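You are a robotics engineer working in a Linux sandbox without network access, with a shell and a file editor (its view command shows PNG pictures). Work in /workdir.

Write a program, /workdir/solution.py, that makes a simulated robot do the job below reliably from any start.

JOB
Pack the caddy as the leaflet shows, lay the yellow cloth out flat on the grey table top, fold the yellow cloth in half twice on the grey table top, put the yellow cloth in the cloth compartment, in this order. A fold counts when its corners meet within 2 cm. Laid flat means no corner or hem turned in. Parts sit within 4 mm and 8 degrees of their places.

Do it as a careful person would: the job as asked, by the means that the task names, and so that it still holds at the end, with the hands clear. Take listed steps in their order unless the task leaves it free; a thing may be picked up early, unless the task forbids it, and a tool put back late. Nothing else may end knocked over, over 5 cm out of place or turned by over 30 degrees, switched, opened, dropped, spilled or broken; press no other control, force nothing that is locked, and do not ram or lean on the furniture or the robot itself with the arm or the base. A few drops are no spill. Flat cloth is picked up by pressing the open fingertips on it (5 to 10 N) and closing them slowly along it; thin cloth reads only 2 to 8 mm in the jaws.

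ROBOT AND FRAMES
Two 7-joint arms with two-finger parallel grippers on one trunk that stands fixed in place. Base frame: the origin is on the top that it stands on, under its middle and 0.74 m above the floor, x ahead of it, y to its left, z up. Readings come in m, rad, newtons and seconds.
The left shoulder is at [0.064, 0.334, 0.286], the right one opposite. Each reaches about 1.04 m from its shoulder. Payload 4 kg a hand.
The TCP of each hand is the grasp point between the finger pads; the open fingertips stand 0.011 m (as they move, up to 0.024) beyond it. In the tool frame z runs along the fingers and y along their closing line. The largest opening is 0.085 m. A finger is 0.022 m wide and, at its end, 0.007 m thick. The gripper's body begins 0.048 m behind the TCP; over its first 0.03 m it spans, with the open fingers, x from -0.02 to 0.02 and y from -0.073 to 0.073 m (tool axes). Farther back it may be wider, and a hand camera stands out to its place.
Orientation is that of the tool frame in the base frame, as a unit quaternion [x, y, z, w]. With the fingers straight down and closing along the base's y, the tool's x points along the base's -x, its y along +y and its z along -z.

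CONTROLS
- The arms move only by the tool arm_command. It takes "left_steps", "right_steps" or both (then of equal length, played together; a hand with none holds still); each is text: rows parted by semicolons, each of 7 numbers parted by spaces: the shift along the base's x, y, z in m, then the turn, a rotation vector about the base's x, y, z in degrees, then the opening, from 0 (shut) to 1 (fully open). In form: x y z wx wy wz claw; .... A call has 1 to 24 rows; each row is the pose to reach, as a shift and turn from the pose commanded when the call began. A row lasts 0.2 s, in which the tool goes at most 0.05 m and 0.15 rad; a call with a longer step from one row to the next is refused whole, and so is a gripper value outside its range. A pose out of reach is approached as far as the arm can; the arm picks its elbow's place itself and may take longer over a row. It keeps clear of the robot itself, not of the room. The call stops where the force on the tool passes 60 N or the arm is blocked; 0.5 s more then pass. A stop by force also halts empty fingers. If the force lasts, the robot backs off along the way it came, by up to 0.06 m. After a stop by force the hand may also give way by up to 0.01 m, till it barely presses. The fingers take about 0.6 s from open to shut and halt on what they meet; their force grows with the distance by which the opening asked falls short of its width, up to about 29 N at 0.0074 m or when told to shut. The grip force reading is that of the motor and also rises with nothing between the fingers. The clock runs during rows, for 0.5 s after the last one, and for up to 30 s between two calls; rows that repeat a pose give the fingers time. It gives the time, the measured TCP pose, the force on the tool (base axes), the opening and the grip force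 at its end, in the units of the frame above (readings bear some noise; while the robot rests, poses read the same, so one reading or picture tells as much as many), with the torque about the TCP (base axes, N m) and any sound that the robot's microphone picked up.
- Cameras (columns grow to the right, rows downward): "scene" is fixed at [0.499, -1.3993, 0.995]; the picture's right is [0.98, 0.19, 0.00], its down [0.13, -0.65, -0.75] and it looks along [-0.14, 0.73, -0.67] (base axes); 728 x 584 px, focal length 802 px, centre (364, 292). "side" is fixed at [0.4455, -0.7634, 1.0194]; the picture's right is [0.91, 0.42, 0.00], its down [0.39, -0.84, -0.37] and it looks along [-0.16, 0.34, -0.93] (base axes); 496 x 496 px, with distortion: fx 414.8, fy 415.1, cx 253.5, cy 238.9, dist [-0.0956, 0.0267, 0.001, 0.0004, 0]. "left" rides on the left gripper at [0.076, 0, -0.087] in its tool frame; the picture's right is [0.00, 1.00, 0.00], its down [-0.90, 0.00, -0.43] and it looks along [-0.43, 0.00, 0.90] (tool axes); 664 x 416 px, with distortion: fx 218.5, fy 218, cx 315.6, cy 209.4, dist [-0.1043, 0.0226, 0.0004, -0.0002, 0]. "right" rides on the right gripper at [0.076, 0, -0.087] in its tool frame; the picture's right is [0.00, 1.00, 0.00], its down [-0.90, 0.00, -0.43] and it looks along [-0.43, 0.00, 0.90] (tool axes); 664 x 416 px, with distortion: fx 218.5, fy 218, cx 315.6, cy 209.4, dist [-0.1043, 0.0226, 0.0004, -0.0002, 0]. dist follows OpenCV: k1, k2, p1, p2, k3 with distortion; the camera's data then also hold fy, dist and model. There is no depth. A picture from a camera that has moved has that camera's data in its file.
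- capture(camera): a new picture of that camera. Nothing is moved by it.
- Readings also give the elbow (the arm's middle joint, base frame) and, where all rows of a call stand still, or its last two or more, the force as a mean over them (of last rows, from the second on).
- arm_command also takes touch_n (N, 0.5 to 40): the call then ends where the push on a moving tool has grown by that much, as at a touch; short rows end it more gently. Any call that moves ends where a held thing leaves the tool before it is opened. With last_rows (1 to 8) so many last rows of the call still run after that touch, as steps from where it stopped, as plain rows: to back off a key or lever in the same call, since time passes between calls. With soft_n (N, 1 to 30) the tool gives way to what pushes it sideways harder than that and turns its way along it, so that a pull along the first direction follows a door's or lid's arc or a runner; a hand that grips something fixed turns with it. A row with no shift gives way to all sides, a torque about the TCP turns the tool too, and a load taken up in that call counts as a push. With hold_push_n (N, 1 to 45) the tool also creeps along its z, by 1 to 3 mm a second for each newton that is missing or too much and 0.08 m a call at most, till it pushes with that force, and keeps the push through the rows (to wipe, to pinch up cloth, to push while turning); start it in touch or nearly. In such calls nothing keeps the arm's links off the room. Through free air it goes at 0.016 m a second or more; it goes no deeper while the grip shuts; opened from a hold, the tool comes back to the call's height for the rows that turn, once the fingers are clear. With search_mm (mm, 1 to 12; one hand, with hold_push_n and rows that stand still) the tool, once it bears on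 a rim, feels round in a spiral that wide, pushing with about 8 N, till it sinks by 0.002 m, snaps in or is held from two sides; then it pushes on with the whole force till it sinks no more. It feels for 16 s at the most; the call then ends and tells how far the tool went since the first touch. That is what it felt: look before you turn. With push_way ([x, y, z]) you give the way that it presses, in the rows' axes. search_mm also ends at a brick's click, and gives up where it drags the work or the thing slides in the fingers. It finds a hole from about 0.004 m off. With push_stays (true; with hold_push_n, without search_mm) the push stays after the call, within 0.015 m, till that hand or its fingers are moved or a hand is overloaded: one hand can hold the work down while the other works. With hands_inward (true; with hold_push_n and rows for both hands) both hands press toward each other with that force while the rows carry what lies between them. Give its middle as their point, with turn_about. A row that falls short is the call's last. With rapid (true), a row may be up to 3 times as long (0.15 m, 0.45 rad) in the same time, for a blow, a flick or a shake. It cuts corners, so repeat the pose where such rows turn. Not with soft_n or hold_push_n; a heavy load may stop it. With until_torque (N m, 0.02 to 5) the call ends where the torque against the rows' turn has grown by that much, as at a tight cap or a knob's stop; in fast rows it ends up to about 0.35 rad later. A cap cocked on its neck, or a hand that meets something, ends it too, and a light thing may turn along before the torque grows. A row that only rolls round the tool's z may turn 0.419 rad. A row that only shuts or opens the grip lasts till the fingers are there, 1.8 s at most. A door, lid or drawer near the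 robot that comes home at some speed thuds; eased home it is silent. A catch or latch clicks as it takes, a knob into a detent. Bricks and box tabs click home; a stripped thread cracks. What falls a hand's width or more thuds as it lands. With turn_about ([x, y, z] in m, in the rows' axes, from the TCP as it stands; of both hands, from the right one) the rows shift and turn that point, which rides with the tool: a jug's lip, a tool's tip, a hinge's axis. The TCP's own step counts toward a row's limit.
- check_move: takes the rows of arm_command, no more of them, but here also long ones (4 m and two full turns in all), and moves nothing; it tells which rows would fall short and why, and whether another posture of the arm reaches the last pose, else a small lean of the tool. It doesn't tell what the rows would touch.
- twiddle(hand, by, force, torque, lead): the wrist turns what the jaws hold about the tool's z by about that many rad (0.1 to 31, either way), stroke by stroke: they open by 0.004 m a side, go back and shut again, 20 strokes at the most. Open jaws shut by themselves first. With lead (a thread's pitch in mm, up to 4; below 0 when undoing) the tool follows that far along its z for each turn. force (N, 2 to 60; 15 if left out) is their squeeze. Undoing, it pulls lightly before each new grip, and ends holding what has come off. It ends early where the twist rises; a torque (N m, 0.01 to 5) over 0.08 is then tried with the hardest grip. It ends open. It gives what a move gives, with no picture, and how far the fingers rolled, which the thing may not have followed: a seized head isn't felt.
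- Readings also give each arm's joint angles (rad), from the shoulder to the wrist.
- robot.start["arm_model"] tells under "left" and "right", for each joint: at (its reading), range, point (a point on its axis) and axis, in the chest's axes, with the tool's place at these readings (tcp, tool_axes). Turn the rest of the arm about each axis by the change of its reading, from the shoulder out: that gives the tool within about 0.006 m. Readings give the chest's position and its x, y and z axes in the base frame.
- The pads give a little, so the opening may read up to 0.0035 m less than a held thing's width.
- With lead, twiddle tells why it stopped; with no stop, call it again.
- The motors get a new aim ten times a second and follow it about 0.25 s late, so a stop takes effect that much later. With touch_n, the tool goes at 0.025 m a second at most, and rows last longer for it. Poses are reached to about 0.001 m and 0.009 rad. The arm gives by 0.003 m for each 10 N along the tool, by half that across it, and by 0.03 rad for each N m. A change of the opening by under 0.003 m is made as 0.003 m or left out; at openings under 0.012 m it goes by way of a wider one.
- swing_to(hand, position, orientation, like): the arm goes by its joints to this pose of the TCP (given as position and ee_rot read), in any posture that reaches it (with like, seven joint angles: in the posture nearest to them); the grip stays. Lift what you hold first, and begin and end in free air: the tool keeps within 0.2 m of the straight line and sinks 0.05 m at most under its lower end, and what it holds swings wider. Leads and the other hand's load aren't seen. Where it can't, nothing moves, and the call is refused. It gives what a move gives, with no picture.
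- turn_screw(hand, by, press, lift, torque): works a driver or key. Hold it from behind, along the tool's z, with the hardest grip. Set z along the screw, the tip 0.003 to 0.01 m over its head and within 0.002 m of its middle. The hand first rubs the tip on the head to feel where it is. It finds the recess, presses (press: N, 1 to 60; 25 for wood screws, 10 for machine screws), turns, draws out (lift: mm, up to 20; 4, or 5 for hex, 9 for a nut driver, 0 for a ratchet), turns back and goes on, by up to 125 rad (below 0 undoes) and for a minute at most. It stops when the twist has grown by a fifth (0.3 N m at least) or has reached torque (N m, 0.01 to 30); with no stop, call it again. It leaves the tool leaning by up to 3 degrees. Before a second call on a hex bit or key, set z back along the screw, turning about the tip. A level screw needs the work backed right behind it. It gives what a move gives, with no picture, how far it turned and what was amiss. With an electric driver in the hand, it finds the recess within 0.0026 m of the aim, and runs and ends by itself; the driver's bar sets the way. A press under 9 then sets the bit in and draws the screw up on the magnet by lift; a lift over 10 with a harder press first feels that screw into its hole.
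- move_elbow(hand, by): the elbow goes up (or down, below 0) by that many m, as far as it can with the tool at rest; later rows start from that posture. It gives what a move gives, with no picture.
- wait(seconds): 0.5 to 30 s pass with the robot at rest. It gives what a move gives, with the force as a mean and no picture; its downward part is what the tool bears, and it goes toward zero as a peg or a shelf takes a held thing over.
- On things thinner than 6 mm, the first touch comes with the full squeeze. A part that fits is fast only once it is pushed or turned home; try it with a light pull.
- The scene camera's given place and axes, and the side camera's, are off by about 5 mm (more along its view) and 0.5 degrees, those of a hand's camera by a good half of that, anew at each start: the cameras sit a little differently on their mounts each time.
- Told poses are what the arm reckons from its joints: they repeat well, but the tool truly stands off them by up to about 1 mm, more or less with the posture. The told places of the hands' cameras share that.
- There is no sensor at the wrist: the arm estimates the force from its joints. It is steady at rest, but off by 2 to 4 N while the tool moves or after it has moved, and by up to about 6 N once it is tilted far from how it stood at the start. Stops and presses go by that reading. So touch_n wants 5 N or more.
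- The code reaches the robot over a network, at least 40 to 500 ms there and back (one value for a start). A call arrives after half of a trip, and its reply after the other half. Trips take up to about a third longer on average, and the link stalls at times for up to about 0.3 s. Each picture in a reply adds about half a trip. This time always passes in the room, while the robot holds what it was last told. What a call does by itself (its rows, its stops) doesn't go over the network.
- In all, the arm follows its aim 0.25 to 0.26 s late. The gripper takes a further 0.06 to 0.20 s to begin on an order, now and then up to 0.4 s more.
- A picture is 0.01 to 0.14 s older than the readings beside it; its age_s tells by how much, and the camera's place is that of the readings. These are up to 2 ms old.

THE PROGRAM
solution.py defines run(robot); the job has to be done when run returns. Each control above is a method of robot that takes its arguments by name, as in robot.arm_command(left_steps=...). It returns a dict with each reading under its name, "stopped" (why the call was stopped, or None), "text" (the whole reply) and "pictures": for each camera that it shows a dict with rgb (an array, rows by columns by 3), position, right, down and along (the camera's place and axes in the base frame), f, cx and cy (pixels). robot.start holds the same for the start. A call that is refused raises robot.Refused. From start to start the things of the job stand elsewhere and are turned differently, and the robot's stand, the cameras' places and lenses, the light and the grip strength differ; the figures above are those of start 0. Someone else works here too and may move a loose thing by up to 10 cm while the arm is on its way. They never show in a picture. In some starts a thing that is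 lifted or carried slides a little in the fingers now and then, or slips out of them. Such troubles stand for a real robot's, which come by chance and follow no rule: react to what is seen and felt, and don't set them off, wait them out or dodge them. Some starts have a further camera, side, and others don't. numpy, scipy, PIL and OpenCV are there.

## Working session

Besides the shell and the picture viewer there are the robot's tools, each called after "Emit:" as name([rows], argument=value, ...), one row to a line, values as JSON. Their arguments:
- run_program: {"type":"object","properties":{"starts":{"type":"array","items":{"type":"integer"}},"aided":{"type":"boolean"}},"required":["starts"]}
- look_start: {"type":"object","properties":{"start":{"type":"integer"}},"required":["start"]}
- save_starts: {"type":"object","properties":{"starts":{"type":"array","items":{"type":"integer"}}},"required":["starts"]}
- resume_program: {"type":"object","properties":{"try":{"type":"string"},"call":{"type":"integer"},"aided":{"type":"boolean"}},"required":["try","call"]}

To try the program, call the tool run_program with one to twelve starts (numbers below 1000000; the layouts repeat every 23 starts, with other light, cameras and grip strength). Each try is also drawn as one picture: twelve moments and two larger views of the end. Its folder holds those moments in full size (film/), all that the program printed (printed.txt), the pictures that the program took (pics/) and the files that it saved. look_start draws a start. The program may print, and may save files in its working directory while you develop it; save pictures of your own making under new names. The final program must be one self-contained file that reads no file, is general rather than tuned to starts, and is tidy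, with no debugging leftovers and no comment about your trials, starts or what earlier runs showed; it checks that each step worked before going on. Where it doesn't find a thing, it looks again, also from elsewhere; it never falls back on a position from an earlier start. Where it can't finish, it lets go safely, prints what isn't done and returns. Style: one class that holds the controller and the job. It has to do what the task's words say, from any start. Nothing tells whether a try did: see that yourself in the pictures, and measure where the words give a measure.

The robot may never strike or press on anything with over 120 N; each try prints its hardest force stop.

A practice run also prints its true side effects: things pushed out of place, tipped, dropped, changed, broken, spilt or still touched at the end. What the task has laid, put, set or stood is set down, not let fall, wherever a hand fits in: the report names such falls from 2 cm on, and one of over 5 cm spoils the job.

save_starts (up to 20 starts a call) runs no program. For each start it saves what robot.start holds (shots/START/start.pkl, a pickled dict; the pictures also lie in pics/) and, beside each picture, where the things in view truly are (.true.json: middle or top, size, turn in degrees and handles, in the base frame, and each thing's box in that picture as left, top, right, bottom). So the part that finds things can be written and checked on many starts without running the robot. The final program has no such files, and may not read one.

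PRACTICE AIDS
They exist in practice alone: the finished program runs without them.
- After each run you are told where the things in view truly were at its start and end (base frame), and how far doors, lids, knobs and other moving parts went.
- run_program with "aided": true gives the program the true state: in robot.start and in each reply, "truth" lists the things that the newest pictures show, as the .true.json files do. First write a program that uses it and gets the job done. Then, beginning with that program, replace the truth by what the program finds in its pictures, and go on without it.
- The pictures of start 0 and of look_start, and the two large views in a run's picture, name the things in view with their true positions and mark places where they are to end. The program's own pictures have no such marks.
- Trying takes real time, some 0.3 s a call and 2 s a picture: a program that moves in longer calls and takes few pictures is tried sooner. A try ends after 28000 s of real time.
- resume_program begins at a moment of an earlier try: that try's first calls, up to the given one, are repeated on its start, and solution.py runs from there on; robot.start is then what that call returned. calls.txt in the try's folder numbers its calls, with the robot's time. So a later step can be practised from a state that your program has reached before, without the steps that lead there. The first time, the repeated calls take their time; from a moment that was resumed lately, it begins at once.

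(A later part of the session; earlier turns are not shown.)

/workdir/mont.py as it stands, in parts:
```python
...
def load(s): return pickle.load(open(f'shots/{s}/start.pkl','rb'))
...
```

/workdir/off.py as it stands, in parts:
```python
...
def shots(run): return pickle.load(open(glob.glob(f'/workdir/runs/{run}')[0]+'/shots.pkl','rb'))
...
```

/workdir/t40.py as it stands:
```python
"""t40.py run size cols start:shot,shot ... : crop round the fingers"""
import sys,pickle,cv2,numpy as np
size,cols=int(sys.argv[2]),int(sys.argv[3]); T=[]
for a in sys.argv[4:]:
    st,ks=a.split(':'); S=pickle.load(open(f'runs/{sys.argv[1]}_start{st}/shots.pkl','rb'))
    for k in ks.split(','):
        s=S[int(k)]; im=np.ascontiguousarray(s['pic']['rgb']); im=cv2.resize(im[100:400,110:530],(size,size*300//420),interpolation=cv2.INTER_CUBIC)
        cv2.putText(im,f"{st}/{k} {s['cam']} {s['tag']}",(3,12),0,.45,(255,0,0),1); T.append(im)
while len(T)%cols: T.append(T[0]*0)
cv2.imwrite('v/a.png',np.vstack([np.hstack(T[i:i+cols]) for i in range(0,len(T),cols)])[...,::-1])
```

```bash
cd /workdir && sed -n 285,310p src/c_control.py; sed -n 1,40p src/g_cloth.py; python3 - <<'E'
import pickle,numpy as np
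for st in (74,75,76,77,79,81):
    S=pickle.load(open(f'runs/080_start{st}/shots.pkl','rb'))
    print(st,[(i,s['tag']) for i,s in enumerate(S) if s['tag']=='free'])
E
```

```text
    def travel(self, goals, detour=True):
        """Take hands through free air to their goals, by way of their homes if need be."""
        goals = {hand: self.unwound(hand, goal) for hand, goal in goals.items()}
        for _ in range(2):
            paths = self.route({hand: self.pose(hand) for hand in HANDS}, goals)
            if paths is None:
                break
            played = self.play(paths)
            for hand in goals:
                if hand == "left" or self.held is None:
                    self.untwist(hand)
            if played and all(np.linalg.norm(self.pose(hand)[:3] - goal[:3]) < 0.01 for hand, goal in goals.items()):
                return True
            if self.held is not None and not self.holds():
                return False
        return detour and self.go_home() and self.travel(goals, False)

    def go_home(self):
        return any(all(self.travel({hand: self.home(hand) for hand in hands}, False) for hands in order)
                   for order in ([HANDS], [["right"], ["left"]], [["left"], ["right"]]))

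    def width(self, hand):
        return self.state[hand + "_width"]

    # ---- Seeing the cloth ----

    def see_cloth(self, height=0.34):
        """The cloth's outline on the table, anticlockwise, as points 2 mm apart, and a view of it."""
        self.rise(HANDS, HOVER)
        self.travel({"left": self.home("left")})
        spots = [np.median(self.cloth, 0), BENCH, *(BENCH + 0.25 * circle(5))]
        aims = []
        while spots:
            spot = spots.pop(0)
            span = np.arange(-0.4, 0.4, 0.001)
            grid = level(np.dstack(np.meshgrid(span, span)) + spot, 0.002)
            yellow = seen = 0
            for view in self.views_round(spot, height):
                yellow = yellow + self.sample(view, self.evidence(view, "yellow"), grid)
                seen = seen + self.sample(view, view["free"], grid)
                mask = cv2.morphologyEx((yellow > 0).astype(np.uint8), cv2.MORPH_OPEN, np.ones((3, 3), np.uint8))
                contour = max(cv2.findContours(mask, cv2.RETR_EXTERNAL, cv2.CHAIN_APPROX_NONE)[0],
                              key=len, default=np.zeros((1, 1, 2), int))[:, 0]
                if len(contour) < 250:
                    break
                outline = grid[contour[:, 1], contour[:, 0], :2]
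                if ndimage.minimum_filter(seen, 13)[contour[:, 1], contour[:, 0]].min() > 0.9:
                    self.cloth = evenly(ndimage.gaussian_filter1d(outline, 1.5, axis=0, mode="wrap"), 0.002)
                    return self.cloth, view
                if np.linalg.norm(outline.mean(0) - [spot, *aims], axis=1).min() > 0.1:
                    aims.append(outline.mean(0))
                    spots[:0] = aims[-1], (aims[-1] + spot) / 2, spot
                    break
        raise Unfinished("the cloth was not found")

    # ---- Handling cloth ----

    def come_down(self, poses, force, staying=()):
        """Take hands to poses on the cloth and press the fingertips on it. An idle hand goes home unless it is to stay."""
        free = [hand for hand in HANDS if hand in poses or hand not in staying]
        self.rise(free, HOVER)
        idle = {hand: self.home(hand) for hand in free if hand not in poses}
        if not ((not idle or self.travel(idle))
74 [(18, 'free'), (24, 'free'), (36, 'free')]
75 [(21, 'free'), (30, 'free')]
76 [(18, 'free'), (28, 'free'), (33, 'free')]
77 [(20, 'free'), (37, 'free'), (42, 'free')]
79 [(21, 'free'), (34, 'free')]
81 [(19, 'free'), (34, 'free')]
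```

```bash
cd /workdir && python3 t40.py 080 420 4 74:36 75:30 76:18 77:20 79:21 81:19 74:18 76:28
```

```text
(no output)
```

View /workdir/v/a.png

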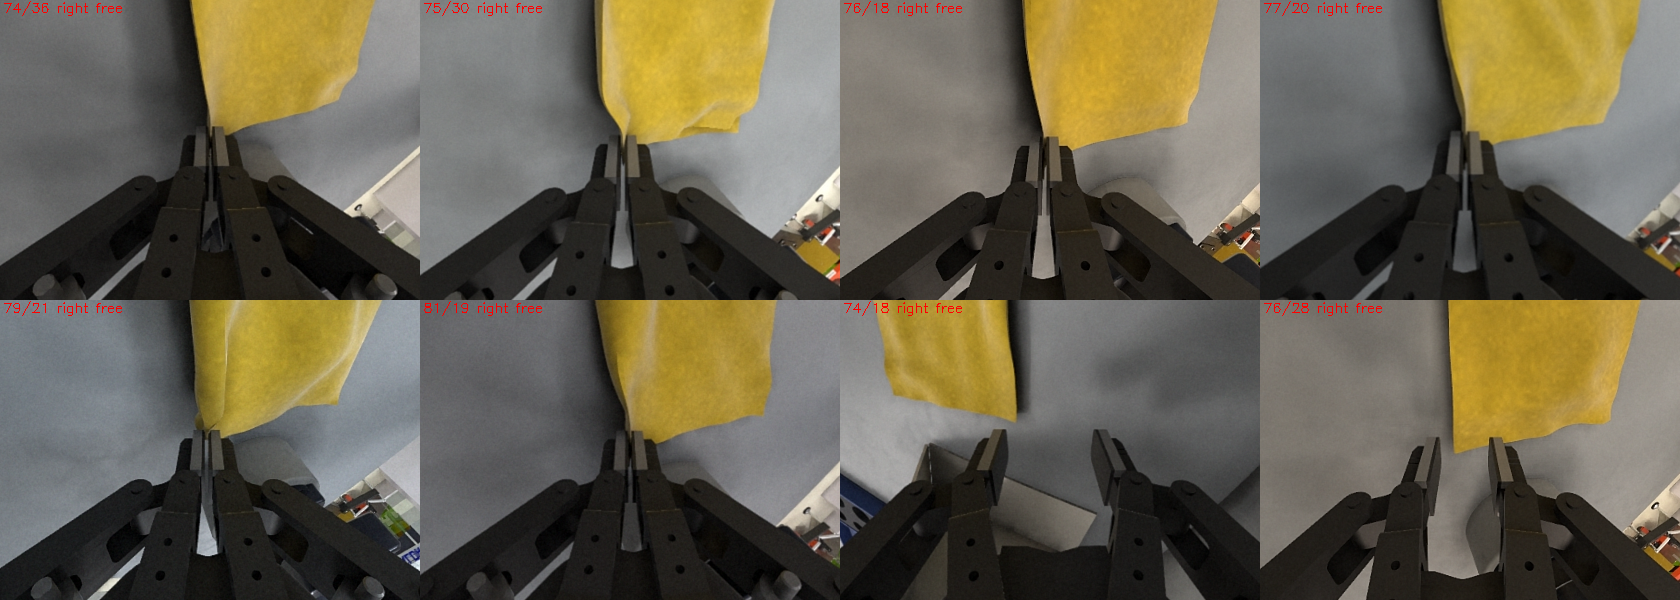

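```bash
cd /workdir && sed -n 136,152p runs/080_start76/calls.txt | cut -c1-700; echo; grep -n "" runs/080_start76/log.txt | sed -n 135,152p | cut -c1-400
```

```text
136 310.8 s arm_command
137 314.4 s arm_command
138 314.5 s capture
139 318.6 s arm_command
140 320.0 s arm_command
141 320.9 s arm_command
142 325.1 s arm_command
143 326.1 s arm_command
144 327.1 s arm_command
145 327.2 s capture
146 327.4 s capture
147 329.2 s arm_command
148 329.3 s capture
149 332.2 s arm_command
150 333.4 s move_elbow
151 334.4 s arm_command
152 335.7 s move_elbow

135:[89]  t=202 rt=12 l n=8 p=[0.4571, 0.0509, 0.0258] F=[-0.5, -0.2, 4.4] w=0.0408 g=0.2 q=[0.6, 0.8, -0.0, 2.3, -0.1, -0.5, 0.1] ev=0.33 
136:[89]  t=202 rt=12 r n=8 p=[0.3029, -0.1128, 0.0241] F=[1.8, 1.4, 4.6] w=0.0404 g=0.1 q=[0.7, 0.6, 0.0, 2.3, -0.0, 0.3, -1.8] ev=0.04 
137:[90]  t=203 rt=3 l n=2 p=[0.4566, 0.0519, 0.1079] F=[1.5, 1.1, 1.2] w=0.0404 g=0.0 q=[0.6, 0.5, -0.0, 2.3, -0.1, -0.2, 0.1] ev=0.31 
138:[90]  t=203 rt=3 r n=2 p=[0.3019, -0.1138, 0.1078] F=[1.0, 0.2, -1.2] w=0.04 g=0.0 q=[0.7, 0.4, 0.0, 2.2, -0.0, 0.6, -1.8] ev=-0.04 
139:[91]  t=206 rt=4 l n=10 p=[0.2993, 0.1663, 0.3606] F=[1.4, 1.1, -1.3] w=0.0404 g=0.2 q=[0.7, -0.1, 0.1, 1.7, 0.0, 1.5, 0.8] ev=0.28 
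140:[92]  t=208 rt=3 r n=9 p=[0.2084, 0.0119, 0.3403] F=[1.4, -0.3, -0.9] w=0.0852 g=0.0 q=[1.0, 0.2, -0.2, 1.6, 0.0, 1.4, -2.0] ev=-0.13 
141:[93] cap 10 right S4 ([[0.494, 0.051, 0.002], [0.298, -0.13, 0.007], [0.098, 0.045, 0.007], [0.317, 0.174, 0.002]], 0.87)
142:[94]  t=213 rt=5 l n=15 p=[0.2756, 0.1327, 0.3131] F=[2.2, 1.7, -0.1] w=0.0404 g=0.1 q=[0.7, -0.0, -0.0, 1.9, 0.0, 1.3, 0.3] ev=0.28 
143:[94]  t=213 rt=5 r n=15 p=[0.279, -0.1098, 0.11] F=[1.1, 1.2, 0.4] w=0.0364 g=0.0 q=[0.6, 0.4, -0.3, 2.2, 0.2, 0.6, -0.2] ev=-0.05 
144:[95]  t=216 rt=5 l n=14 p=[0.1252, 0.038, 0.1104] F=[-0.2, 1.2, 1.8] w=0.0376 g=0.0 q=[1.3, 0.3, -0.1, 2.3, 0.0, 0.6, -2.2] ev=0.22 
145:[95]  t=216 rt=5 r n=14 p=[0.279, -0.1098, 0.1099] F=[1.2, 1.2, 0.3] w=0.0364 g=0.1 q=[0.6, 0.4, -0.3, 2.2, 0.2, 0.6, -0.2] ev=-0.05 
146:[96]  t=218 rt=4 l n=4 p=[0.1259, 0.0377, 0.0264] F=[1.3, 0.5, -0.3] w=0.0345 g=0.0 q=[1.3, 0.6, -0.0, 2.3, 0.1, 0.2, -2.2] ev=0.17 
147:[96]  t=218 rt=4 r n=4 p=[0.2789, -0.1103, 0.0264] F=[0.3, 0.1, 0.6] w=0.0364 g=0.0 q=[0.7, 0.6, -0.1, 2.3, 0.3, 0.3, -0.3] ev=0.04 
148:[97]  t=219 rt=3 l n=2 p=[0.1261, 0.0375, 0.0241] F=[1.6, 1.6, 10.3] w=0.0348 g=1.4 q=[1.3, 0.6, -0.0, 2.3, 0.1, 0.2, -2.2] ev=0.16 
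149:[97]  t=219 rt=3 r n=2 p=[0.2792, -0.1099, 0.0242] F=[0.0, 0.0, 7.2] w=0.0368 g=0.9 q=[0.7, 0.6, -0.1, 2.3, 0.3, 0.3, -0.3] ev=0.04 
150:[98]  t=222 rt=11 l n=9 p=[0.1379, 0.0256, 0.0253] F=[-1.2, 4.2, 9.3] w=0.002 g=26.2 q=[1.3, 0.6, -0.0, 2.3, 0.1, 0.3, -2.2] ev=0.17 
151:[98]  t=222 rt=11 r n=9 p=[0.268, -0.0972, 0.0255] F=[2.1, -1.2, 8.4] w=0.002 g=28.1 q=[0.7, 0.6, -0.1, 2.3, 0.2, 0.3, -0.4] ev=0.04 
152:[99]  t=222 rt=4 l n=2 p=[0.1385, 0.0253, 0.0256] F=[0.5, 2.6, -0.3] w=0.002 g=26.2 q=[1.3, 0.6, -0.0, 2.3, 0.1, 0.3, -2.2] ev=0.17 
```

```bash
cd /workdir && cat aid.py
```

```text
"""dev subclass: logging, truth"""
import sys, time, pickle, traceback
from core import *
import core
np.set_printoptions(precision=3,suppress=True,linewidth=200)
class Tap:
    def __init__(s,robot,job): s._r=robot; s._j=job; s.start=robot.start; s.Refused=robot.Refused; s.n=0
    def __getattr__(s,k):
        f=getattr(s._r,k)
        def g(**kw):
            t=time.time(); r=f(**kw); s.n+=1; j=s._j
            if 'truth' in r and k=='capture': j.truth.update({a['name']:a for a in r['truth']})
            if k=='capture':
                c=kw['camera']; j.shots.append(dict(cam=c,tag=j.tag,pic=r['pictures'][c],truth=r.get('truth'),n=s.n,mount=j.mount.get(c,np.zeros(6)).copy(),read={a:b for a,b in j.state.items() if a not in('pictures','truth','arm_model','text')},marks=[]))
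                cl={a['name']:a for a in r.get('truth') or []}.get('yellow cloth')
                j.log(f'[{s.n}] cap {len(j.shots)-1} {c} {j.tag}',cl and (cl['own_corners'],cl['lies_open']) or '')
            elif 'left_position' in r:
                for h in HANDS:
                    if h+'_steps' in kw or kw.get('hand')==h:
                        j.log(f"[{s.n}] {k[:5] if k!='arm_command' else ''} t={r['time']:.0f} rt={time.time()-t:.0f} {h[0]} n={kw.get(h+'_steps','').count(';')+1} p={r[h+'_position']} F={r[h+'_wrist_force']} w={r[h+'_width']} g={r[h+'_grip_force']} q={np.round(r[h+'_joint angles'],1).tolist()} ev={(r[h+'_elbow'][0]+r[h+'_elbow'][1])*.707:.2f} {str(r['stopped'] or '')[:100]}")
            return r
        return g
class Dev(Job):
    def __init__(s,robot):
        s.LOG=open('log.txt','w'); s.shots=[]; s.tag=''; s.truth={a['name']:a for a in robot.start.get('truth') or []}
        st=dict(robot.start)
        if 'arm_model' not in st:
            S=pickle.load(open('/workdir/shots/1/start.pkl','rb')); st['arm_model']=S['arm_model']; st['chest position']=S['chest position']
        t=Tap(robot,s); t.start=st
        Job.__init__(s,t)
        for h in HANDS:
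            if st[h+'_grip_force']>8: s.opening[h]=0.0
    def log(s,*a): print(*a,file=s.LOG,flush=True)
    def note(s,*a): s.log('##',*a)
    def cap(s,c,tag): s.tag=tag; v=s.look(c); s.tag=''; return v
    def own(s): return np.array(s.truth['yellow cloth']['own_corners'])[:,:2]
    def dump(s): pickle.dump(s.shots,open('shots.pkl','wb'))
def main(robot,job,cls=Dev):
    d=cls(robot)
    try: job(d)
    except Exception: traceback.print_exc()
    d.dump()
def true_room(d,T):
    l=T['leaflet']; ex=heading(np.radians(l['yaw'])); c=np.array(l['centre'][:2])-ex*.21-across(ex)*.0965
    d.leaflet=np.r_[c,np.radians(l['yaw'])]
    cd=T['optics caddy']; d.caddy=np.array([*cd['centre'][:2],np.radians(cd['yaw'])])
def layout(k):
    import json
    T={}
    for c in('scene','left','right','side'):
        for t in json.load(open(f'/workdir/shots/{k%23}/pics/000_{c}.true.json'))['things']: T[t['name']]=t
    return T
def my_start():
    import os,re
    return int(re.search(r'start(\d+)',os.getcwd()).group(1))
```

```bash
cd /workdir && grep -E "^\[(14[7-9]|15[0-9])\]" runs/080_start76/log.txt | cut -c1-330; echo;  grep -E "^\[(22[7-9]|23[0-2])\]" runs/080_start76/log.txt | cut -c1-330
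```

```text
[147]  t=329 rt=7 l n=6 p=[0.3578, -0.0933, 0.1686] F=[0.9, 1.3, 1.6] w=0.002 g=27.5 q=[0.7, 0.6, -0.4, 1.4, 0.3, 1.1, 2.1] ev=0.29 
[147]  t=329 rt=7 r n=6 p=[0.0961, -0.0607, 0.1693] F=[-0.1, 0.3, 0.1] w=0.002 g=27.7 q=[1.1, 0.1, -0.4, 2.2, 0.1, 0.8, -1.7] ev=-0.14 
[148] cap 17 right hang ([[0.366, -0.097, 0.018], [0.356, -0.111, 0.023], [0.087, -0.054, 0.014], [0.098, -0.047, 0.018]], 0.09)
[149]  t=332 rt=11 l n=11 p=[0.355, -0.1045, 0.1363] F=[1.6, -0.3, 3.1] w=0.002 g=27.7 q=[0.5, 0.6, -0.5, 1.7, 0.1, 0.6, 2.3] ev=0.35 
[149]  t=332 rt=11 r n=11 p=[0.0946, -0.0721, 0.1346] F=[-0.5, 0.2, -1.8] w=0.002 g=28.1 q=[1.2, 0.4, -0.3, 2.1, 0.1, 1.0, -1.7] ev=-0.03 
[150] move_ t=333 rt=4 l n=1 p=[0.355, -0.1048, 0.1355] F=[0.9, 0.2, 1.5] w=0.002 g=27.7 q=[0.6, 0.6, -0.4, 1.7, -0.0, 0.6, 2.4] ev=0.32 
[151]  t=334 rt=3 l n=2 p=[0.3611, -0.0714, 0.1184] F=[2.4, 0.4, 1.0] w=0.002 g=27.6 q=[0.5, 0.6, -0.4, 1.8, -0.0, 0.6, 2.5] ev=0.35 
[151]  t=334 rt=3 r n=2 p=[0.0996, -0.0385, 0.1176] F=[0.3, -0.8, 0.5] w=0.002 g=27.8 q=[1.2, 0.5, -0.3, 2.0, 0.2, 1.0, -1.8] ev=-0.00 
[152] move_ t=336 rt=4 l n=1 p=[0.3615, -0.0712, 0.1183] F=[2.4, 1.6, 0.5] w=0.002 g=27.6 q=[0.6, 0.6, -0.2, 1.8, -0.3, 0.6, 2.7] ev=0.31 
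[153]  t=337 rt=4 l n=3 p=[0.3671, -0.0288, 0.0783] F=[1.1, 0.1, 1.4] w=0.002 g=26.8 q=[0.5, 0.6, -0.3, 1.9, -0.2, 0.5, 2.7] ev=0.35 
[153]  t=337 rt=4 r n=3 p=[0.1057, 0.0038, 0.0784] F=[0.7, -0.6, -0.7] w=0.002 g=28.0 q=[1.2, 0.6, -0.3, 1.9, 0.2, 0.9, -1.8] ev=0.04 
[154] move_ t=338 rt=6 l n=1 p=[0.3672, -0.0291, 0.0786] F=[1.8, 1.0, 1.2] w=0.002 g=27.8 q=[0.7, 0.6, 0.0, 1.9, -0.5, 0.5, 3.1] ev=0.30 
[155]  t=340 rt=6 l n=3 p=[0.3737, 0.0115, 0.0435] F=[-0.3, 0.2, 1.6] w=0.002 g=27.2 q=[0.5, 0.7, -0.2, 2.0, -0.4, 0.4, 3.1] ev=0.36 
[155]  t=340 rt=6 r n=3 p=[0.113, 0.045, 0.0436] F=[0.6, 0.3, -1.3] w=0.002 g=28.0 q=[1.2, 0.8, -0.3, 1.8, 0.2, 0.9, -1.8] ev=0.08 
[156] move_ t=341 rt=3 l n=1 p=[0.3735, 0.0125, 0.044] F=[0.6, -0.1, 1.7] w=0.002 g=26.9 q=[0.5, 0.7, -0.2, 2.0, -0.4, 0.4, 3.1] ev=0.36 
[157]  t=341 rt=4 l n=1 p=[0.3766, 0.0274, 0.0364] F=[0.1, 0.8, 0.1] w=0.002 g=27.6 q=[0.4, 0.7, -0.2, 2.0, -0.4, 0.3, 3.1] ev=0.38 
[157]  t=341 rt=4 r n=1 p=[0.1138, 0.0592, 0.0364] F=[-0.2, 0.9, -1.0] w=0.002 g=27.4 q=[1.2, 0.8, -0.3, 1.7, 0.2, 1.0, -1.8] ev=0.08 
[158] move_ t=342 rt=4 l n=1 p=[0.3763, 0.0267, 0.0366] F=[0.4, 0.9, 0.1] w=0.002 g=27.2 q=[0.4, 0.7, -0.2, 2.0, -0.4, 0.3, 3.1] ev=0.38 
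[159] move_ t=343 rt=4 l n=1 p=[0.3763, 0.0267, 0.0366] F=[0.4, 0.9, 0.1] w=0.002 g=27.4 q=[0.4, 0.7, -0.2, 2.0, -0.4, 0.3, 3.1] ev=0.38 

[227]  t=491 rt=7 l n=6 p=[0.3596, -0.1012, 0.1698] F=[0.9, 0.4, -0.2] w=0.002 g=27.7 q=[0.7, 0.7, -0.4, 1.4, 0.3, 1.1, 2.1] ev=0.29 
[227]  t=491 rt=7 r n=6 p=[0.1013, -0.0691, 0.1697] F=[1.2, 0.8, 0.0] w=0.002 g=20.4 q=[1.5, 0.1, 0.1, 2.3, -0.0, 0.8, -1.5] ev=-0.15 
[228] cap 27 right hang ([[0.37, -0.104, 0.019], [0.364, -0.115, 0.023], [0.091, -0.081, 0.019], [0.098, -0.058, 0.02]], 0.1)
[229]  t=494 rt=12 l n=11 p=[0.358, -0.1116, 0.1357] F=[0.6, -0.3, 1.9] w=0.002 g=27.8 q=[0.5, 0.7, -0.5, 1.7, 0.1, 0.7, 2.3] ev=0.35 
[229]  t=494 rt=12 r n=11 p=[0.0999, -0.0802, 0.1346] F=[0.1, 0.4, -0.5] w=0.002 g=20.1 q=[1.4, 0.4, 0.0, 2.1, -0.0, 1.0, -1.5] ev=-0.07 
[230] move_ t=495 rt=4 l n=1 p=[0.359, -0.1121, 0.1358] F=[1.0, 0.3, 1.0] w=0.002 g=27.9 q=[0.6, 0.6, -0.4, 1.7, -0.0, 0.7, 2.4] ev=0.32 
[231]  t=496 rt=6 l n=3 p=[0.3643, -0.0643, 0.1052] F=[1.5, 0.5, 0.0] w=0.002 g=27.7 q=[0.5, 0.6, -0.4, 1.8, -0.0, 0.5, 2.5] ev=0.35 
[231]  t=496 rt=6 r n=3 p=[0.1065, -0.0326, 0.1049] F=[0.7, 0.8, 0.3] w=0.002 g=20.4 q=[1.4, 0.5, 0.0, 2.0, -0.0, 0.9, -1.5] ev=-0.02 
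[232] move_ t=498 rt=4 l n=1 p=[0.3641, -0.0646, 0.1046] F=[0.9, 0.4, -1.4] w=0.002 g=28.3 q=[0.6, 0.6, -0.2, 1.8, -0.2, 0.5, 2.7] ev=0.32 
```

```bash
cd /workdir && python3 t39.py 080 74 76 77 78 80 82 83 84 85; for k in 78 80 82 83 84 85; do echo "== $k"; cat runs/080_start$k/printed.txt | cut -c1-260; done
```

```text
74 shot21 inner(b,a) outer(b,a): start -140,140,-140,139 out 8,5,7,13
    low w27 -119,117,-101,103 out 14,9,22,24
    hang 130,126,110,110 out -9,-11,4,10 f -7,11,-15,20
    end back 11,8,-6,-12 out -4,-11,3,12 z 9,5,16,1
76 shot30 inner(b,a) outer(b,a): start -138,143,-142,136 out 6,10,11,11
    low w29 -104,115,-102,96 out 20,18,25,22
    hang 123,127,106,108 out -11,-6,10,5 f 1,4,-20,16
    end back 9,8,-5,-11 out -13,-5,10,9 z 2,1,14,1
77 shot39 inner(b,a) outer(b,a): start -144,137,-133,145 out 1,4,5,-12
    low w28 -118,116,-106,123 out 2,-12,7,-29
    hang 126,121,113,124 out -9,-18,-8,-44 f -3,14,-13,24
    end back 7,4,-6,-4 out 14,-5,16,-24 z 1,1,2,1
78 shot19 inner(b,a) outer(b,a): start -137,147,-140,143 out 10,3,11,6
    low w27 -103,108,-103,102 out 23,17,24,18
    hang 113,127,111,113 out 2,-11,2,2 f -3,7,-7,13
    end back 0,10,-1,-8 out 4,-13,5,3 z 6,2,6,1
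80 shot25 inner(b,a) outer(b,a): start -143,137,-129,138 out 4,11,9,15
    low w27 -113,118,-98,116 out -5,9,-1,13
    hang 122,128,112,119 out -25,1,-17,9 f 8,23,-18,34
    end back 4,5,-6,-3 out -18,10,-13,21 z 5,1,14,1
82 shot23 inner(b,a) outer(b,a): start -140,146,-141,135 out 14,4,18,1
    low w32 -121,120,-122,109 out 10,7,13,2
    hang 131,131,130,116 out 8,3,11,0 f -8,-6,-12,22
    end back 7,5,7,-19 out 3,-1,6,-7 z 6,4,7,0
83 shot27 inner(b,a) outer(b,a): start -135,135,-139,135 out 7,3,9,5
    low w22 -120,125,-103,102 out 1,-7,17,12
    hang 129,129,110,110 out -47,-37,0,1 f 11,20,-21,20
    end back 11,8,-11,-9 out -22,-21,24,20 z 2,4,3,1
84 shot24 inner(b,a) outer(b,a): start -140,134,-115,136 out 9,4,-4,14
    low w29 -94,97,-67,98 out 24,13,3,23
    hang 115,109,77,104 out 0,-6,-4,2 f -3,6,-2,22
    end back 16,6,-20,-2 out 1,-5,-3,7 z 1,3,8,1
85 shot24 inner(b,a) outer(b,a): start -143,126,-141,141 out 7,1,8,15
    low w35 -119,107,-116,119 out 8,0,9,15
    hang 131,121,124,128 out 7,-1,8,13 f 3,0,-19,9
    end back 7,-8,3,-1 out 2,-9,0,7 z 2,3,9,1
== 78
; 21A 28A 93g28> 90g24s 96g8P 97g8s 97g9
flat[95] S6 sides 283 276 277 274 z 2 3 3 1 >-17
f1[105]278s m13 L0.3 p 0.0 0.0 o39=19,19 l w19 h116,123 t-119,115 r w19 h123,124 t-118,118
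  hang w19,19 z20,17,19,19 | 2,4,-1 0,-3,-2  | S8 294,142,282,142 1.00 ok
f2[130]326s m3 L0.3 p 0.1 0.1 o39=27 o71=27 l w27 h119,119 t r* w27 h113,111 t-104,-103,102,108
  hang w27,27 z3,17,19,17 | 8,4,1 -10,-14,2 0,5,6 1,5,6 max 25  | S9 141,145,148,145 0.99 ok
stow[153] | S10 154,154,113,123 1.05 BAD max 16 K -52,64,16 -56,55,10 -65,57,15 -51,50,7 max 16 redo

unfold 23a 46; 45A 58a 33A! 23a 34A 71ANot done: lay out, fold and stow the cloth (time cap).
 end 770s
== 80
; 19A 23a 43A 40A 89g24> 91g23s 95g15P 96g13s 97g10s 97g6 HURRY
flat[143] S9 sides 275 274 276 285 z 6 9 16 1 >6
f1[152]373s m15 L0.3 p 0.1 0.1 o39=19,19 l w19 h132,118 t-119,120 r w19 h125,121 t-119,120
  hang w19,19 z20,18,21,22 | 5,13,-9 3,-2,-9  | S11 287,143,287,145 0.98 ok >-85
f2[189]458s m5 L0.3 p 0.1 0.1 o39=30,19 l* w27 h110,128 t-113,-98,117,118 r w19 h111,128 t
  hang w27,19 z25,35,28,19 | -5,10,1 4,21,1 -5,-18,5 6,-13,14 max 40  | S13 151,132,137,172 1.02 BAD
unfold 27a 38; 38A 67A 75A 88g47> 85ANot done: lay out, fold and stow the cloth (time cap).
 end 758s
== 82
; 21a 48A 45A! 27a 27A 84P 90g52> 89g54s 89g53 [S8Z 62A] 99g9 HURRY
flat[176] S10 sides 283 282 275 268 z 12 1 3 10 >6
f1[186]439s m7 L0.3 p 0.0 0.0 o39=20,20 l w20 h121,118 t-115,113 r w20 h121,123 t-122,119
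  hang w20,20 z27,18,16,25 | -3,12,-14 4,-1,-1  | S12 289,142,290,146 0.99 ok
f2[209]468s m5 L0.3 p 0.1 0.1 o39=28,32 l w28 h116,119 t r* w32 h123,123 t-122,-122,109,120
  hang w28,32 z16,16,17,31 | 19,-7,0 -5,-1,4 -7,2,6 -7,6,7 max 29  | S13 148,147,146,145 0.98 ok
stow[233] | S14 150,150,133,131 1.01 ok max 25 K -58,52,29 -64,64,22 -65,70,35 -64,45,7 max 25 DONE

unfold 25a 21a 24a; 51A 42aNot done: lay out, fold and stow the cloth (time cap).
 end 756s
== 83
; 21a 35A 56A 95g19> 95g17X 96g17s 95g15s 95g17P 97g13 [S8Z 64s 64A] 94g13 HURRY
flat[171] S11 sides 259 271 275 273 z 2 7 1 10
f1[171]372s m9 L0.3 p 0.1 0.1 o39=22,22 l w22 h119,115 t-116,114 r w22 h124,122 t-121,118
  hang w22,22 z20,22,20,20 | 3,0,-9 1,-5,-9  | S12 145,284,145,287 0.99 ok >1 >10 >4
f2[215]469s m1 L0.3 p 0.2 0.0 o39=22,29 o39=22 l* w22 h121,125 t-120,-103,102,125 r w29 h132,128 t
  hang w22,29 z1,1,20,20 | 9,20,1 -11,-23,2 10,24,3 -8,-22,4 max 51  | S16 174,143,143,157 0.98 BAD
unfold 28a 39; 39A 40A 69A 88g45> 93g22XNot done: lay out, fold and stow the cloth (time cap).
 end 756s
== 84
; 18a 25A 25A 75P 78X 82X 75A 80A 93g28> 92g31s 95g19 HURRY
flat[150] S10 sides 262 252 272 270 z 1 1 7 15
f1[150]369s m5 L0.3 p 0.0 0.0 o39=15,20 l w15 h121,143 t-114,120 r w20 h128,121 t-104,121 o39=20 l w20 h126,132 t-119,110
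  hang w20,20 z18,30,20,24 | -12,25,-2 10,-3,-7  | S11 290,144,287,141 0.99 ok >-85
f2[190]474s m3 L0.3 p 0.1 0.1 o39=15 o71=29 l* w29 h109,114 t-94,-67,98,99 r w15 h131,127 t
  hang w29,15 z15,53,26,21 | -16,2,1 2,7,1 -6,-5,3 20,-3,8 max 36  | S13 147,140,151,145 1.03 BAD
unfold 27a 26a 40; 40A 40a 42aNot done: lay out, fold and stow the cloth (time cap).
 end 746s
== 85
; 24a 43A 54A 94g28> 94g34s 95g29s 95g29s 95g30 [S7Z 63s 64A] 100g9 HURRY
flat[167] S10 sides 272 270 280 281 z 1 6 1 2 >7
f1[177]414s m10 L0.3 p 0.0 0.0 o39=19,19 l w19 h117,124 t-121,109 r w19 h125,123 t-118,119
  hang w19,19 z15,28,19,18 | 15,-14,0 1,2,-4  | S12 287,145,292,143 1.00 ok
f2[204]450s m5 L0.3 p 0.1 0.1 o39=32,35 l w32 h120,125 t r* w35 h123,125 t-119,-116,107,120
  hang w32,35 z19,26,16,23 | 1,7,1 -6,2,2 8,-9,3 -3,0,9 max 18  | S13 146,147,147,145 0.99 ok
stow[222] | S14 150,146,108,115 1.11 BAD max 24 K -59,62,17 -46,61,32 -67,72,32 -58,65,36 max 24 redo

unfold 22a 36; 36A 30a 38A 33a!Not done: lay out, fold and stow the cloth (time cap).
 end 765s
```

```bash
cd /workdir && cat src/b_geom.py | sed -n 1,193p
```

```text
def unit(vector):
    return np.asarray(vector, float) / max(np.linalg.norm(vector), 1e-9)


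def heading(angle):
    return np.array([np.cos(angle), np.sin(angle)])


def angle_of(vector):
    return np.arctan2(vector[1], vector[0])


def across(vector):
    return np.array([-vector[1], vector[0]])


def raised(pose, height):
    return pose + np.array([0, 0, height, 0, 0, 0, 0])


def from_above(poses):
    """Poses with one more at each end, at which the hand hovers over them."""
    poses = np.concatenate([poses[:1], poses, poses[-1:]])
    poses[[0, -1], ..., 2] = np.maximum(poses[[0, -1], ..., 2], HOVER)
    return poses


def leaned(pose, lean):
    """A pose leaned a little more, about its fingertips."""
    return pose + np.r_[TIP * lean, 0, 0, lean, 0]


def attitude(poses):
    """The tool's rotation at one pose or many."""
    yaw, lean_x, lean_y = np.moveaxis(np.asarray(poses)[..., 3:6], -1, 0)
    zero = np.zeros_like(yaw)
    lean = Rotation.from_rotvec(np.stack([-lean_y, lean_x, zero], -1))
    return lean * Rotation.from_quat(np.stack([-np.sin(yaw / 2), np.cos(yaw / 2), zero, zero], -1))


def tip_reach(opening):
    """How far the fingertips stand beyond the TCP; they swing on links as they open."""
    link = 0.0571
    return TIP - link * (1 - np.sqrt(1 - (opening / 2 / link - 0.094) ** 2))


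def tip_pose(point, yaw, lean=(0, 0), opening=0.0):
    """The pose that puts the lowest edge of the fingertips at a point's height, over it."""
    pose = np.array([*point, yaw, *lean, opening], float)
    turn = attitude(pose).as_matrix()
    pose[:3] -= turn[:, 2] * tip_reach(opening)
    pose[2] += abs(turn[2, 0]) * FINGER_WIDTH / 2 + abs(turn[2, 1]) * opening / 2
    return pose


def opened(pose, opening):
    """A pose with another opening and the fingertips as far down as before."""
    return np.r_[tip_of(pose) - attitude(pose).apply([0, 0, tip_reach(opening)]), pose[3:6], opening]


def tip_of(pose):
    return pose[:3] + attitude(pose).apply([0, 0, tip_reach(pose[6])])


def wrist_of(poses):
    return poses[..., :3] - attitude(poses).apply([0, 0, HAND_LENGTH])


def level(points, height):
    """Points on the table, set at a height."""
    points = np.asarray(points, float)
    return np.concatenate([points, np.full((*points.shape[:-1], 1), height)], -1)


def circle(count):
    return heading(np.linspace(0, 2 * np.pi, count, endpoint=False)).T


def placed(frame, points):
    """Points given in a frame (x, y, yaw), on the table."""
    axis = heading(frame[2])
    return frame[:2] + np.asarray(points) @ np.array([axis, across(axis)])


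def moved(points, shift):
    """Points shifted by x and y and turned about their middle."""
    return placed(np.r_[points.mean(0), 0] + shift, points - points.mean(0))


def from_box(beyond):
    """The signed distance from a box, given how far a point is beyond each pair of its sides."""
    return np.linalg.norm(np.maximum(beyond, 0), axis=-1) + np.minimum(beyond.max(-1), 0)


def evenly(loop, spacing):
    """Evenly spaced points round a closed line, anticlockwise."""
    loop = np.r_[loop, loop[:1]][::1 if cv2.contourArea(loop.astype(np.float32), True) > 0 else -1]
    way = np.r_[0, np.cumsum(np.linalg.norm(np.diff(loop, axis=0), axis=1))]
    return np.stack([np.interp(np.arange(0, way[-1], spacing), way, values) for values in loop.T], 1)


def area_of(outline):
    return cv2.contourArea(outline.astype(np.float32))


def middle_of(outline):
    moments = cv2.moments(1000 * outline.astype(np.float32))
    return np.array([moments["m10"], moments["m01"]]) / moments["m00"] / 1000


def corners_of(outline):
    """The corners that point out of an outline with points 2 mm apart."""
    def angle(ahead, behind):
        return (angle_of(behind) - angle_of(ahead)) % (2 * np.pi)

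    angles = angle((np.roll(outline, -12, 0) - outline).T, (np.roll(outline, 12, 0) - outline).T)
    corners = []
    for index in np.flatnonzero((angles == ndimage.minimum_filter1d(angles, 21, mode="wrap")) & (angles < 2.4)):
        edges, lengths = [], []
        for way in (1, -1):
            leg = outline[(index + way * np.arange(3, 220)) % len(outline)]
            edges.append(unit(leg[22] - leg[0]))
            count = 5
            while count < len(leg) and np.abs(
                    (leg[:count] - leg[0]) @ across(unit(leg[count] - leg[0]))).max() < 0.008:
                count += 2
            lengths.append(np.linalg.norm(leg[count - 2] - outline[index]))
        corners.append(Corner(outline[index], np.array(edges), np.array(lengths), angle(*edges)))
    return corners


def refit(outline, frame, band, reach):
    """Move a frame's corners to where an outline's sides meet, as they run within a band and a reach of each corner."""
    corners = []
    for index, corner in enumerate(frame):
        normals, offsets = [], []
        for other in frame[[index - 1, index - 3]]:
            way = unit(other - corner)
            along, aside = (outline - corner) @ way, (outline - corner) @ across(way)
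            near = (np.abs(aside) < band) & (along > 0.014) & (along < reach) & ((other - outline) @ way > 0.014)
            slope, offset = np.polyfit(along[near], aside[near], 1) if near.sum() > 15 else (0, 0)
            normals.append(across(way) - slope * way)
            offsets.append(offset)
        corners.append(corner + np.linalg.lstsq(normals, offsets, rcond=None)[0])
    return np.array(corners)


def frame_of(outline):
    """The four points, anticlockwise, in which the straight parts of a nearly rectangular outline's sides meet."""
    frame = cv2.boxPoints(cv2.minAreaRect(1000 * outline.astype(np.float32))) / 1000.0
    frame = frame[::1 if cv2.contourArea(frame, True) > 0 else -1].astype(float)
    for band in (0.02, 0.008, 0.005):
        frame = refit(outline, frame, band, np.inf)
    return frame


def close_frame_of(outline):
    """An outline's frame with each corner fitted to the hems beside it, which may be wavy farther off."""
    return refit(outline, frame_of(outline), 0.009, 0.065)


def square_near(frame):
    """The corners of a square of the cloth's size that lie nearest to a frame's."""
    middle, quarters = frame.mean(0), np.arange(4) * np.pi / 2
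    yaw = angle_of(heading(angle_of((frame - middle).T) - quarters).sum(1))
    return middle + heading(yaw + quarters).T * SEEN_SIDE / np.sqrt(2)


def sides_of(frame):
    return np.linalg.norm(np.roll(frame, -1, 0) - frame, axis=1)


def nearest(outline, point):
    return outline[np.linalg.norm(outline - point, axis=1).argmin()]


def climb(score, start, steps, halvings):
    """Pattern search for the parameters with the highest score, and that score."""
    best, value = np.array(start, float), score(np.array(start, float))
    moves = np.concatenate([np.diag(steps), -np.diag(steps)])
    for _ in range(halvings):
        for _ in range(12):
            before = value
            for move in moves:
                trial = score(best + move)
                if trial > value:
                    best, value = best + move, trial
            if value == before:
                break
        moves /= 2
    return best, value
```

```bash
cd /workdir; ls -d src_bak_*; ls runs | sed 's/_start.*//' | uniq -c | tail -32 | tr '\n' ' '; python3 - <<'E'
import pickle
S=pickle.load(open('runs/080_start85/shots.pkl','rb'))
for s in S:
    if s['tag']=='S13':
        print([t for t in s['truth'] if t['name']=='yellow cloth'])
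E
ls *.py | tr '\n' ' '
```

```text
src_bak_034
src_bak_035
src_bak_037
src_bak_041
src_bak_045
src_bak_061
src_bak_062
src_bak_063
src_bak_074
src_bak_075
src_bak_077
      1 049       1 050       1 051       1 052       1 053       1 054       1 055       1 056       1 057       1 058       1 059       1 060       1 061      12 062      12 063       1 064       1 065       1 066       1 067       1 068       1 069       1 070       1 071       1 072       1 073       1 074      12 075       1 076       1 077      12 078      12 079      12 080 [{'name': 'yellow cloth', 'centre': [0.307, -0.054, 0.003], 'corners': [[0.229, -0.109, 0.002], [0.369, -0.132, 0.014], [0.386, 0.009, 0.011], [0.246, 0.029, 0.008]], 'top_z': 0.014, 'own_corners': [[0.236, -0.115, 0.001], [0.245, -0.1, 0.003], [0.229, -0.109, 0.002], [0.233, -0.108, 0.009]], 'lies_open': 0.27}]
aid.py build.py ca.py core.py crop.py dev.py dry.py dryrun.py fake.py fk.py full.py fv.py hook3.py hook5.py hv.py lab.py lab2.py lab3.py lab4.py lab5.py lab6.py m1.py mont.py off.py pick.py pk.py pv.py show.py sol_batch.py solution.py sv.py t1.py t10.py t11.py t12.py t13.py t14.py t15.py t16.py t17.py t18.py t19.py t2.py t20.py t21.py t22.py t23.py t24.py t25.py t26.py t27.py t28.py t3.py t30.py t31.py t32.py t33.py t34.py t35.py t36.py t37.py t38.py t39.py t4.py t40.py t5.py t6.py t7.py t8.py t9.py top.py 
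```

```bash
cd /workdir && for r in 063 075 078; do echo "#### $r"; cat runs/${r}_start*/printed.txt | grep -E -i "fold ?2|^f2|^F2" | cut -c1-250 | head -22; done; for r in 064 065 066 067 068 069 070 071 072 073 074 076 077; do echo "## $r"; cat runs/${r}_start*/printed.txt | cut -c1-220 | head -8; done
```

```text
#### 063
f2[248]634s m12 p 0.3 0.1 w37,24 lying 0.00 z 87,81 | 2,1,2 -2,-1,3 -36,5,34 -39,4,33 max 41 LOSTTraceback (most recent call last):
f2[193]449s m9 p 0.1 0.3 w101,40 lying 0.00 z 62,79 | 1,-5,4 -1,5,1 -11,-5,18 0,2,15 max 14 | 1,-6,3 -1,6,1 -5,0,8 2,3,2 max 12  | S13 146,143,147,146 0.99 ok
f2[151]337s m0 p 0.2 0.1 w19,27 lying 0.00 z 57,14 MISS | S11 141,275,143,283 0.99 ok
f2[166]370s m8 p 0.2 0.2 w24,32 lying 0.00 z 68,35 | -2,-2,2 2,2,1 -28,-1,27 -66,-26,34 max 72 | 1,0,1 -1,0,1 12,1,5 14,-6,7 max 17  | S12 145,147,142,143 1.00 ok
f2[189]496s m5 p 0.3 0.2 w24,16 lying 0.00 z 78,27 MISS | S12 134,282,125,278 1.00 BAD
#### 075
f2[165]378s m4 p 0.3 0.1 w19,19 lying 0.25 z 65,1 MISS | S11 288,122,283,138 1.07 BAD 49A 45A 44a 34A 44a 42a 36a 36A 37A 52A 95g25> 80A 80A 80A 81A 95g33> 90g49s 91g44s 94g36sNot done: lay out, fold and stow the cloth (time cap).
f2[163]405s m4 p 0.3 0.1 w15,20 lying 0.16 z 2,69 MISS | S10 264,130,276,137 1.07 BAD 47A 48a 36a 35a 34a 47A 63A 60A 57a 43A 56A 72A 95g14>Not done: lay out, fold and stow the cloth (time cap).
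f2[201]468s m4 p 0.2 0.1 w35,19 lying 0.00 z 65,82 | 0,-1,6 0,1,1 -53,-30,6 -49,-36,24 max 54 | 0,-1,2 0,1,1 16,11,16 41,14,1 max 42  | S12 124,161,148,157 1.04 BAD 28a 26a 34A 59A 90g28> 90g27s 92g16P 96g14P 97g7s 97g7
f2[120]273s m6 p 0.2 0.2 w19,19 lying 0.01 z 65,20 | 0,4,1 0,-4,7 -2,1,18 -121,-119,11 max 174 | 0,4,1 0,-4,4 2,2,10 -97,-127,10 max 164  | S8 146,145,144,147 1.00 ok
f2[359]802s m8 p 0.2 0.2 w13,29 lying 0.11 z 2,76 MISS | S27 142,268,126,283 1.01 BAD 46A 42A 43a 43A 38aNot done: lay out, fold and stow the cloth (time cap).
f2[162]400s m5 p 0.1 0.3 w19,30 lying 0.00 z 66,47 | 3,-3,11 -3,3,2 -19,-6,21 -100,-118,14 max 146 | 3,-2,7 -3,2,3 -1,-3,14 -100,-121,9 max 148  | S11 145,147,145,141 1.00 ok
f2[305]760s m4 p 0.1 0.3 w21,17 lying 0.20 z 88,1 MISS | S19 287,142,274,144 0.99 ok >-0
f2[330]822s m0 p 0.1 0.2 w17,23 lying 0.00 z 75,1 | -2,0,1 2,0,7 -5,4,9 -109,-117,21 max 156 | -2,-1,1 2,1,3 -6,6,4 -81,-122,13 max 145  | S21 135,153,135,145 1.02 BAD 25a 46A 88g27> 92g21s 93g17PNot done: lay out, fold and stow the cloth (time cap).
#### 078
## 064

f1[3]227s m9 p 0.1 0.0 w20,20 lying 0.04 z 65,64 held: -38,-12,9 -33,0,8 far 5,-5; tip -37,-36 free: -28,-11,17 -13,0,19 far 7,-5; wiped: -13,-4,17 -1,2,10 far 8,-7; | S1 279,140,293,141 1.00 ok end 271s
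## 065
f1 m23 p 0.1 -0.1 w 20,16 z 71,79 held: -8,-25,3 -7,-37,5 far 1,-2; tip 4,-9 free: -17,1,2 -8,-29,4 far -1,0; | S1 290,134,287,126 0.99 BAD end 260s
## 066

f1[3]227s m9 p 0.1 0.0 w20,20 lying 0.02 z 64,64 held: -37,-8,7 -37,-2,7 far 4,-1; tip -38,-36 free: -13,-5,19 11,-3,13 far 9,-2; | S1 276,144,296,138 1.00 BAD >-67
f2[38]299s m10 p 0.2 0.2 w32,36 lying 0.00 z 71,63 held: 2,7,5 -2,-7,17 -40,6,19 -31,-6,12 max 42 far -1,0; tip -38,-32 free: -1,2,4 1,-2,7 1,8,9 1,-5,24 max 13 far -1,5; | S3 142,144,145,144 1.00 ok end 334s
## 067

f1[3]227s m9 p 0.1 0.0 w20,20 lying 0.03 z 65,64  1,-3  1,-3  1,-3  1,-3 held: -37,-10,10 -36,-1,9 far 3,-3; tip -38,-36 swept: -17,-3,17 -9,4,13 far 3,-3; free: -15,-1,15 -7,5,11 far 4,-3; | S1 278,141,292,140 1.00 ok >
f2[43]300s m3 p 0.1 0.3 w20,20 lying 0.00 z 71,68  1,1  2,2  2,2  4,4 held: 1,9,6 -1,-9,16 -40,10,20 -52,1,11 max 53 far 5,4; tip -35,-34 swept: -1,6,4 1,-6,4 14,8,13 -8,1,25 max 23 far 7,11; free: -1,5,3 1,-5,3 16,9,10 
## 068

f1[3]227s m9 p 0.0 0.0 w20,20 lying 0.00 z 70,64 held: -40,-5,14 -29,3,8 far 2,-4; tip -32,-32 swept: -10,2,18 0,3,12 far 3,-4; free: -7,7,19 11,2,10 far 13,-2; end 259s
## 069

f1[3]227s m12 p 0.1 0.0 w20,20 lying 0.00 z 56,56 held: -41,-5,10 -42,-3,8 far -1,-6; tip -48,-45 swept: -34,-2,9 -43,-2,3 far 26,10; free: -34,-2,9 -44,-1,3 far 26,10; end 255s
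## 070

f1[3]227s m24 p 0.2 0.0 w23,104 lying 0.00 z 48,55 held: -61,3,7 -56,-7,6 far 9,-1; tip -50,-44 swept: -56,11,9 -39,-13,11 far 25,-3; free: -12,8,16 -5,-13,17 far 26,0; end 263s
## 071

f1[3]227s m15 p 0.3 0.0 MISS end 250s
## 072

f1[3]227s m8 p 0.1 0.0 w20,20 lying 0.02 z 64,64 held: -32,-8,8 -28,-2,8 far 5,-5; tip -32,-30 free: -24,-8,17 -6,-1,18 far 5,-5; wiped: -14,-1,16 5,-1,7 far 7,-7; end 256s
## 073

f1[3]227s m5 p 0.0 0.2 w20,20 lying 0.00 z 65,67 held: -35,-2,11 -37,8,11 far 2,2; tip -32,-33 free: -34,-2,6 -34,8,18 far 2,2; wiped: 13,-6,10 -15,9,12 far 0,-4; end 253s
## 074

f1[3]227s m12 p 0.1 0.0 w20,92 lying 0.00 z 55,54 held: -44,-4,8 -44,-2,9 far -2,-4; tip -49,-46 free: -46,0,15 -53,1,10 far -2,-4; wiped: -3,0,15 16,-6,8 far 0,-6; end 258s
## 076

f1 m32 p 0.0 0.1 w 20,20 hang -2,-131,14 -6,149,14 4,-139,19 -7,138,13 | held -11,-5,1 -3,11,1 | free -11,-5,1 -3,11,1 | S1 290,144,286,143 1.00 ok >-37
f2 m4 p 0.1 0.2 w 29,96 hang -18,39,1 3,76,24 18,67,8 33,33,1 | held 12,25,2 -12,-25,1 -2,-20,14 18,37,1 max 68 | free 12,25,2 -12,-25,1 -3,-19,14 18,37,1 max 67 | S3 140,138,187,180 0.92 BAD end 346s
## 077

f1 m21 p 0.1 0.0 w 20,20 hang 1,-141,14 5,139,14 5,145,15 3,-138,16 | held -4,4,8 -7,-7,1 | free -5,3,8 -7,-8,1 | S1 143,282,144,294 1.00 ok
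 x0 o80 F8 i18 p0.0 w100,100 -84,-78 -101,-76 back -16,-38
 x-80 o50 F15 i18 p0.0 w108,108 -24,-18 -38,-6 back -4,14
 x80 o50 F5 i18 p0.0 w100,100 -19,-16 -45,-11 back -8,8
 x0 o50 F8 i18 p0.0 w23,23 -42,-36 -65,-57 back -1,2
 x-80 o65 F8 i8 p0.0 w36,36 -40,-40 -46,-48 back -17,-23
 x80 o65 F8 i30 p0.0 w64,64 18,-13 19,-26 back 1,-7 end 408s
```

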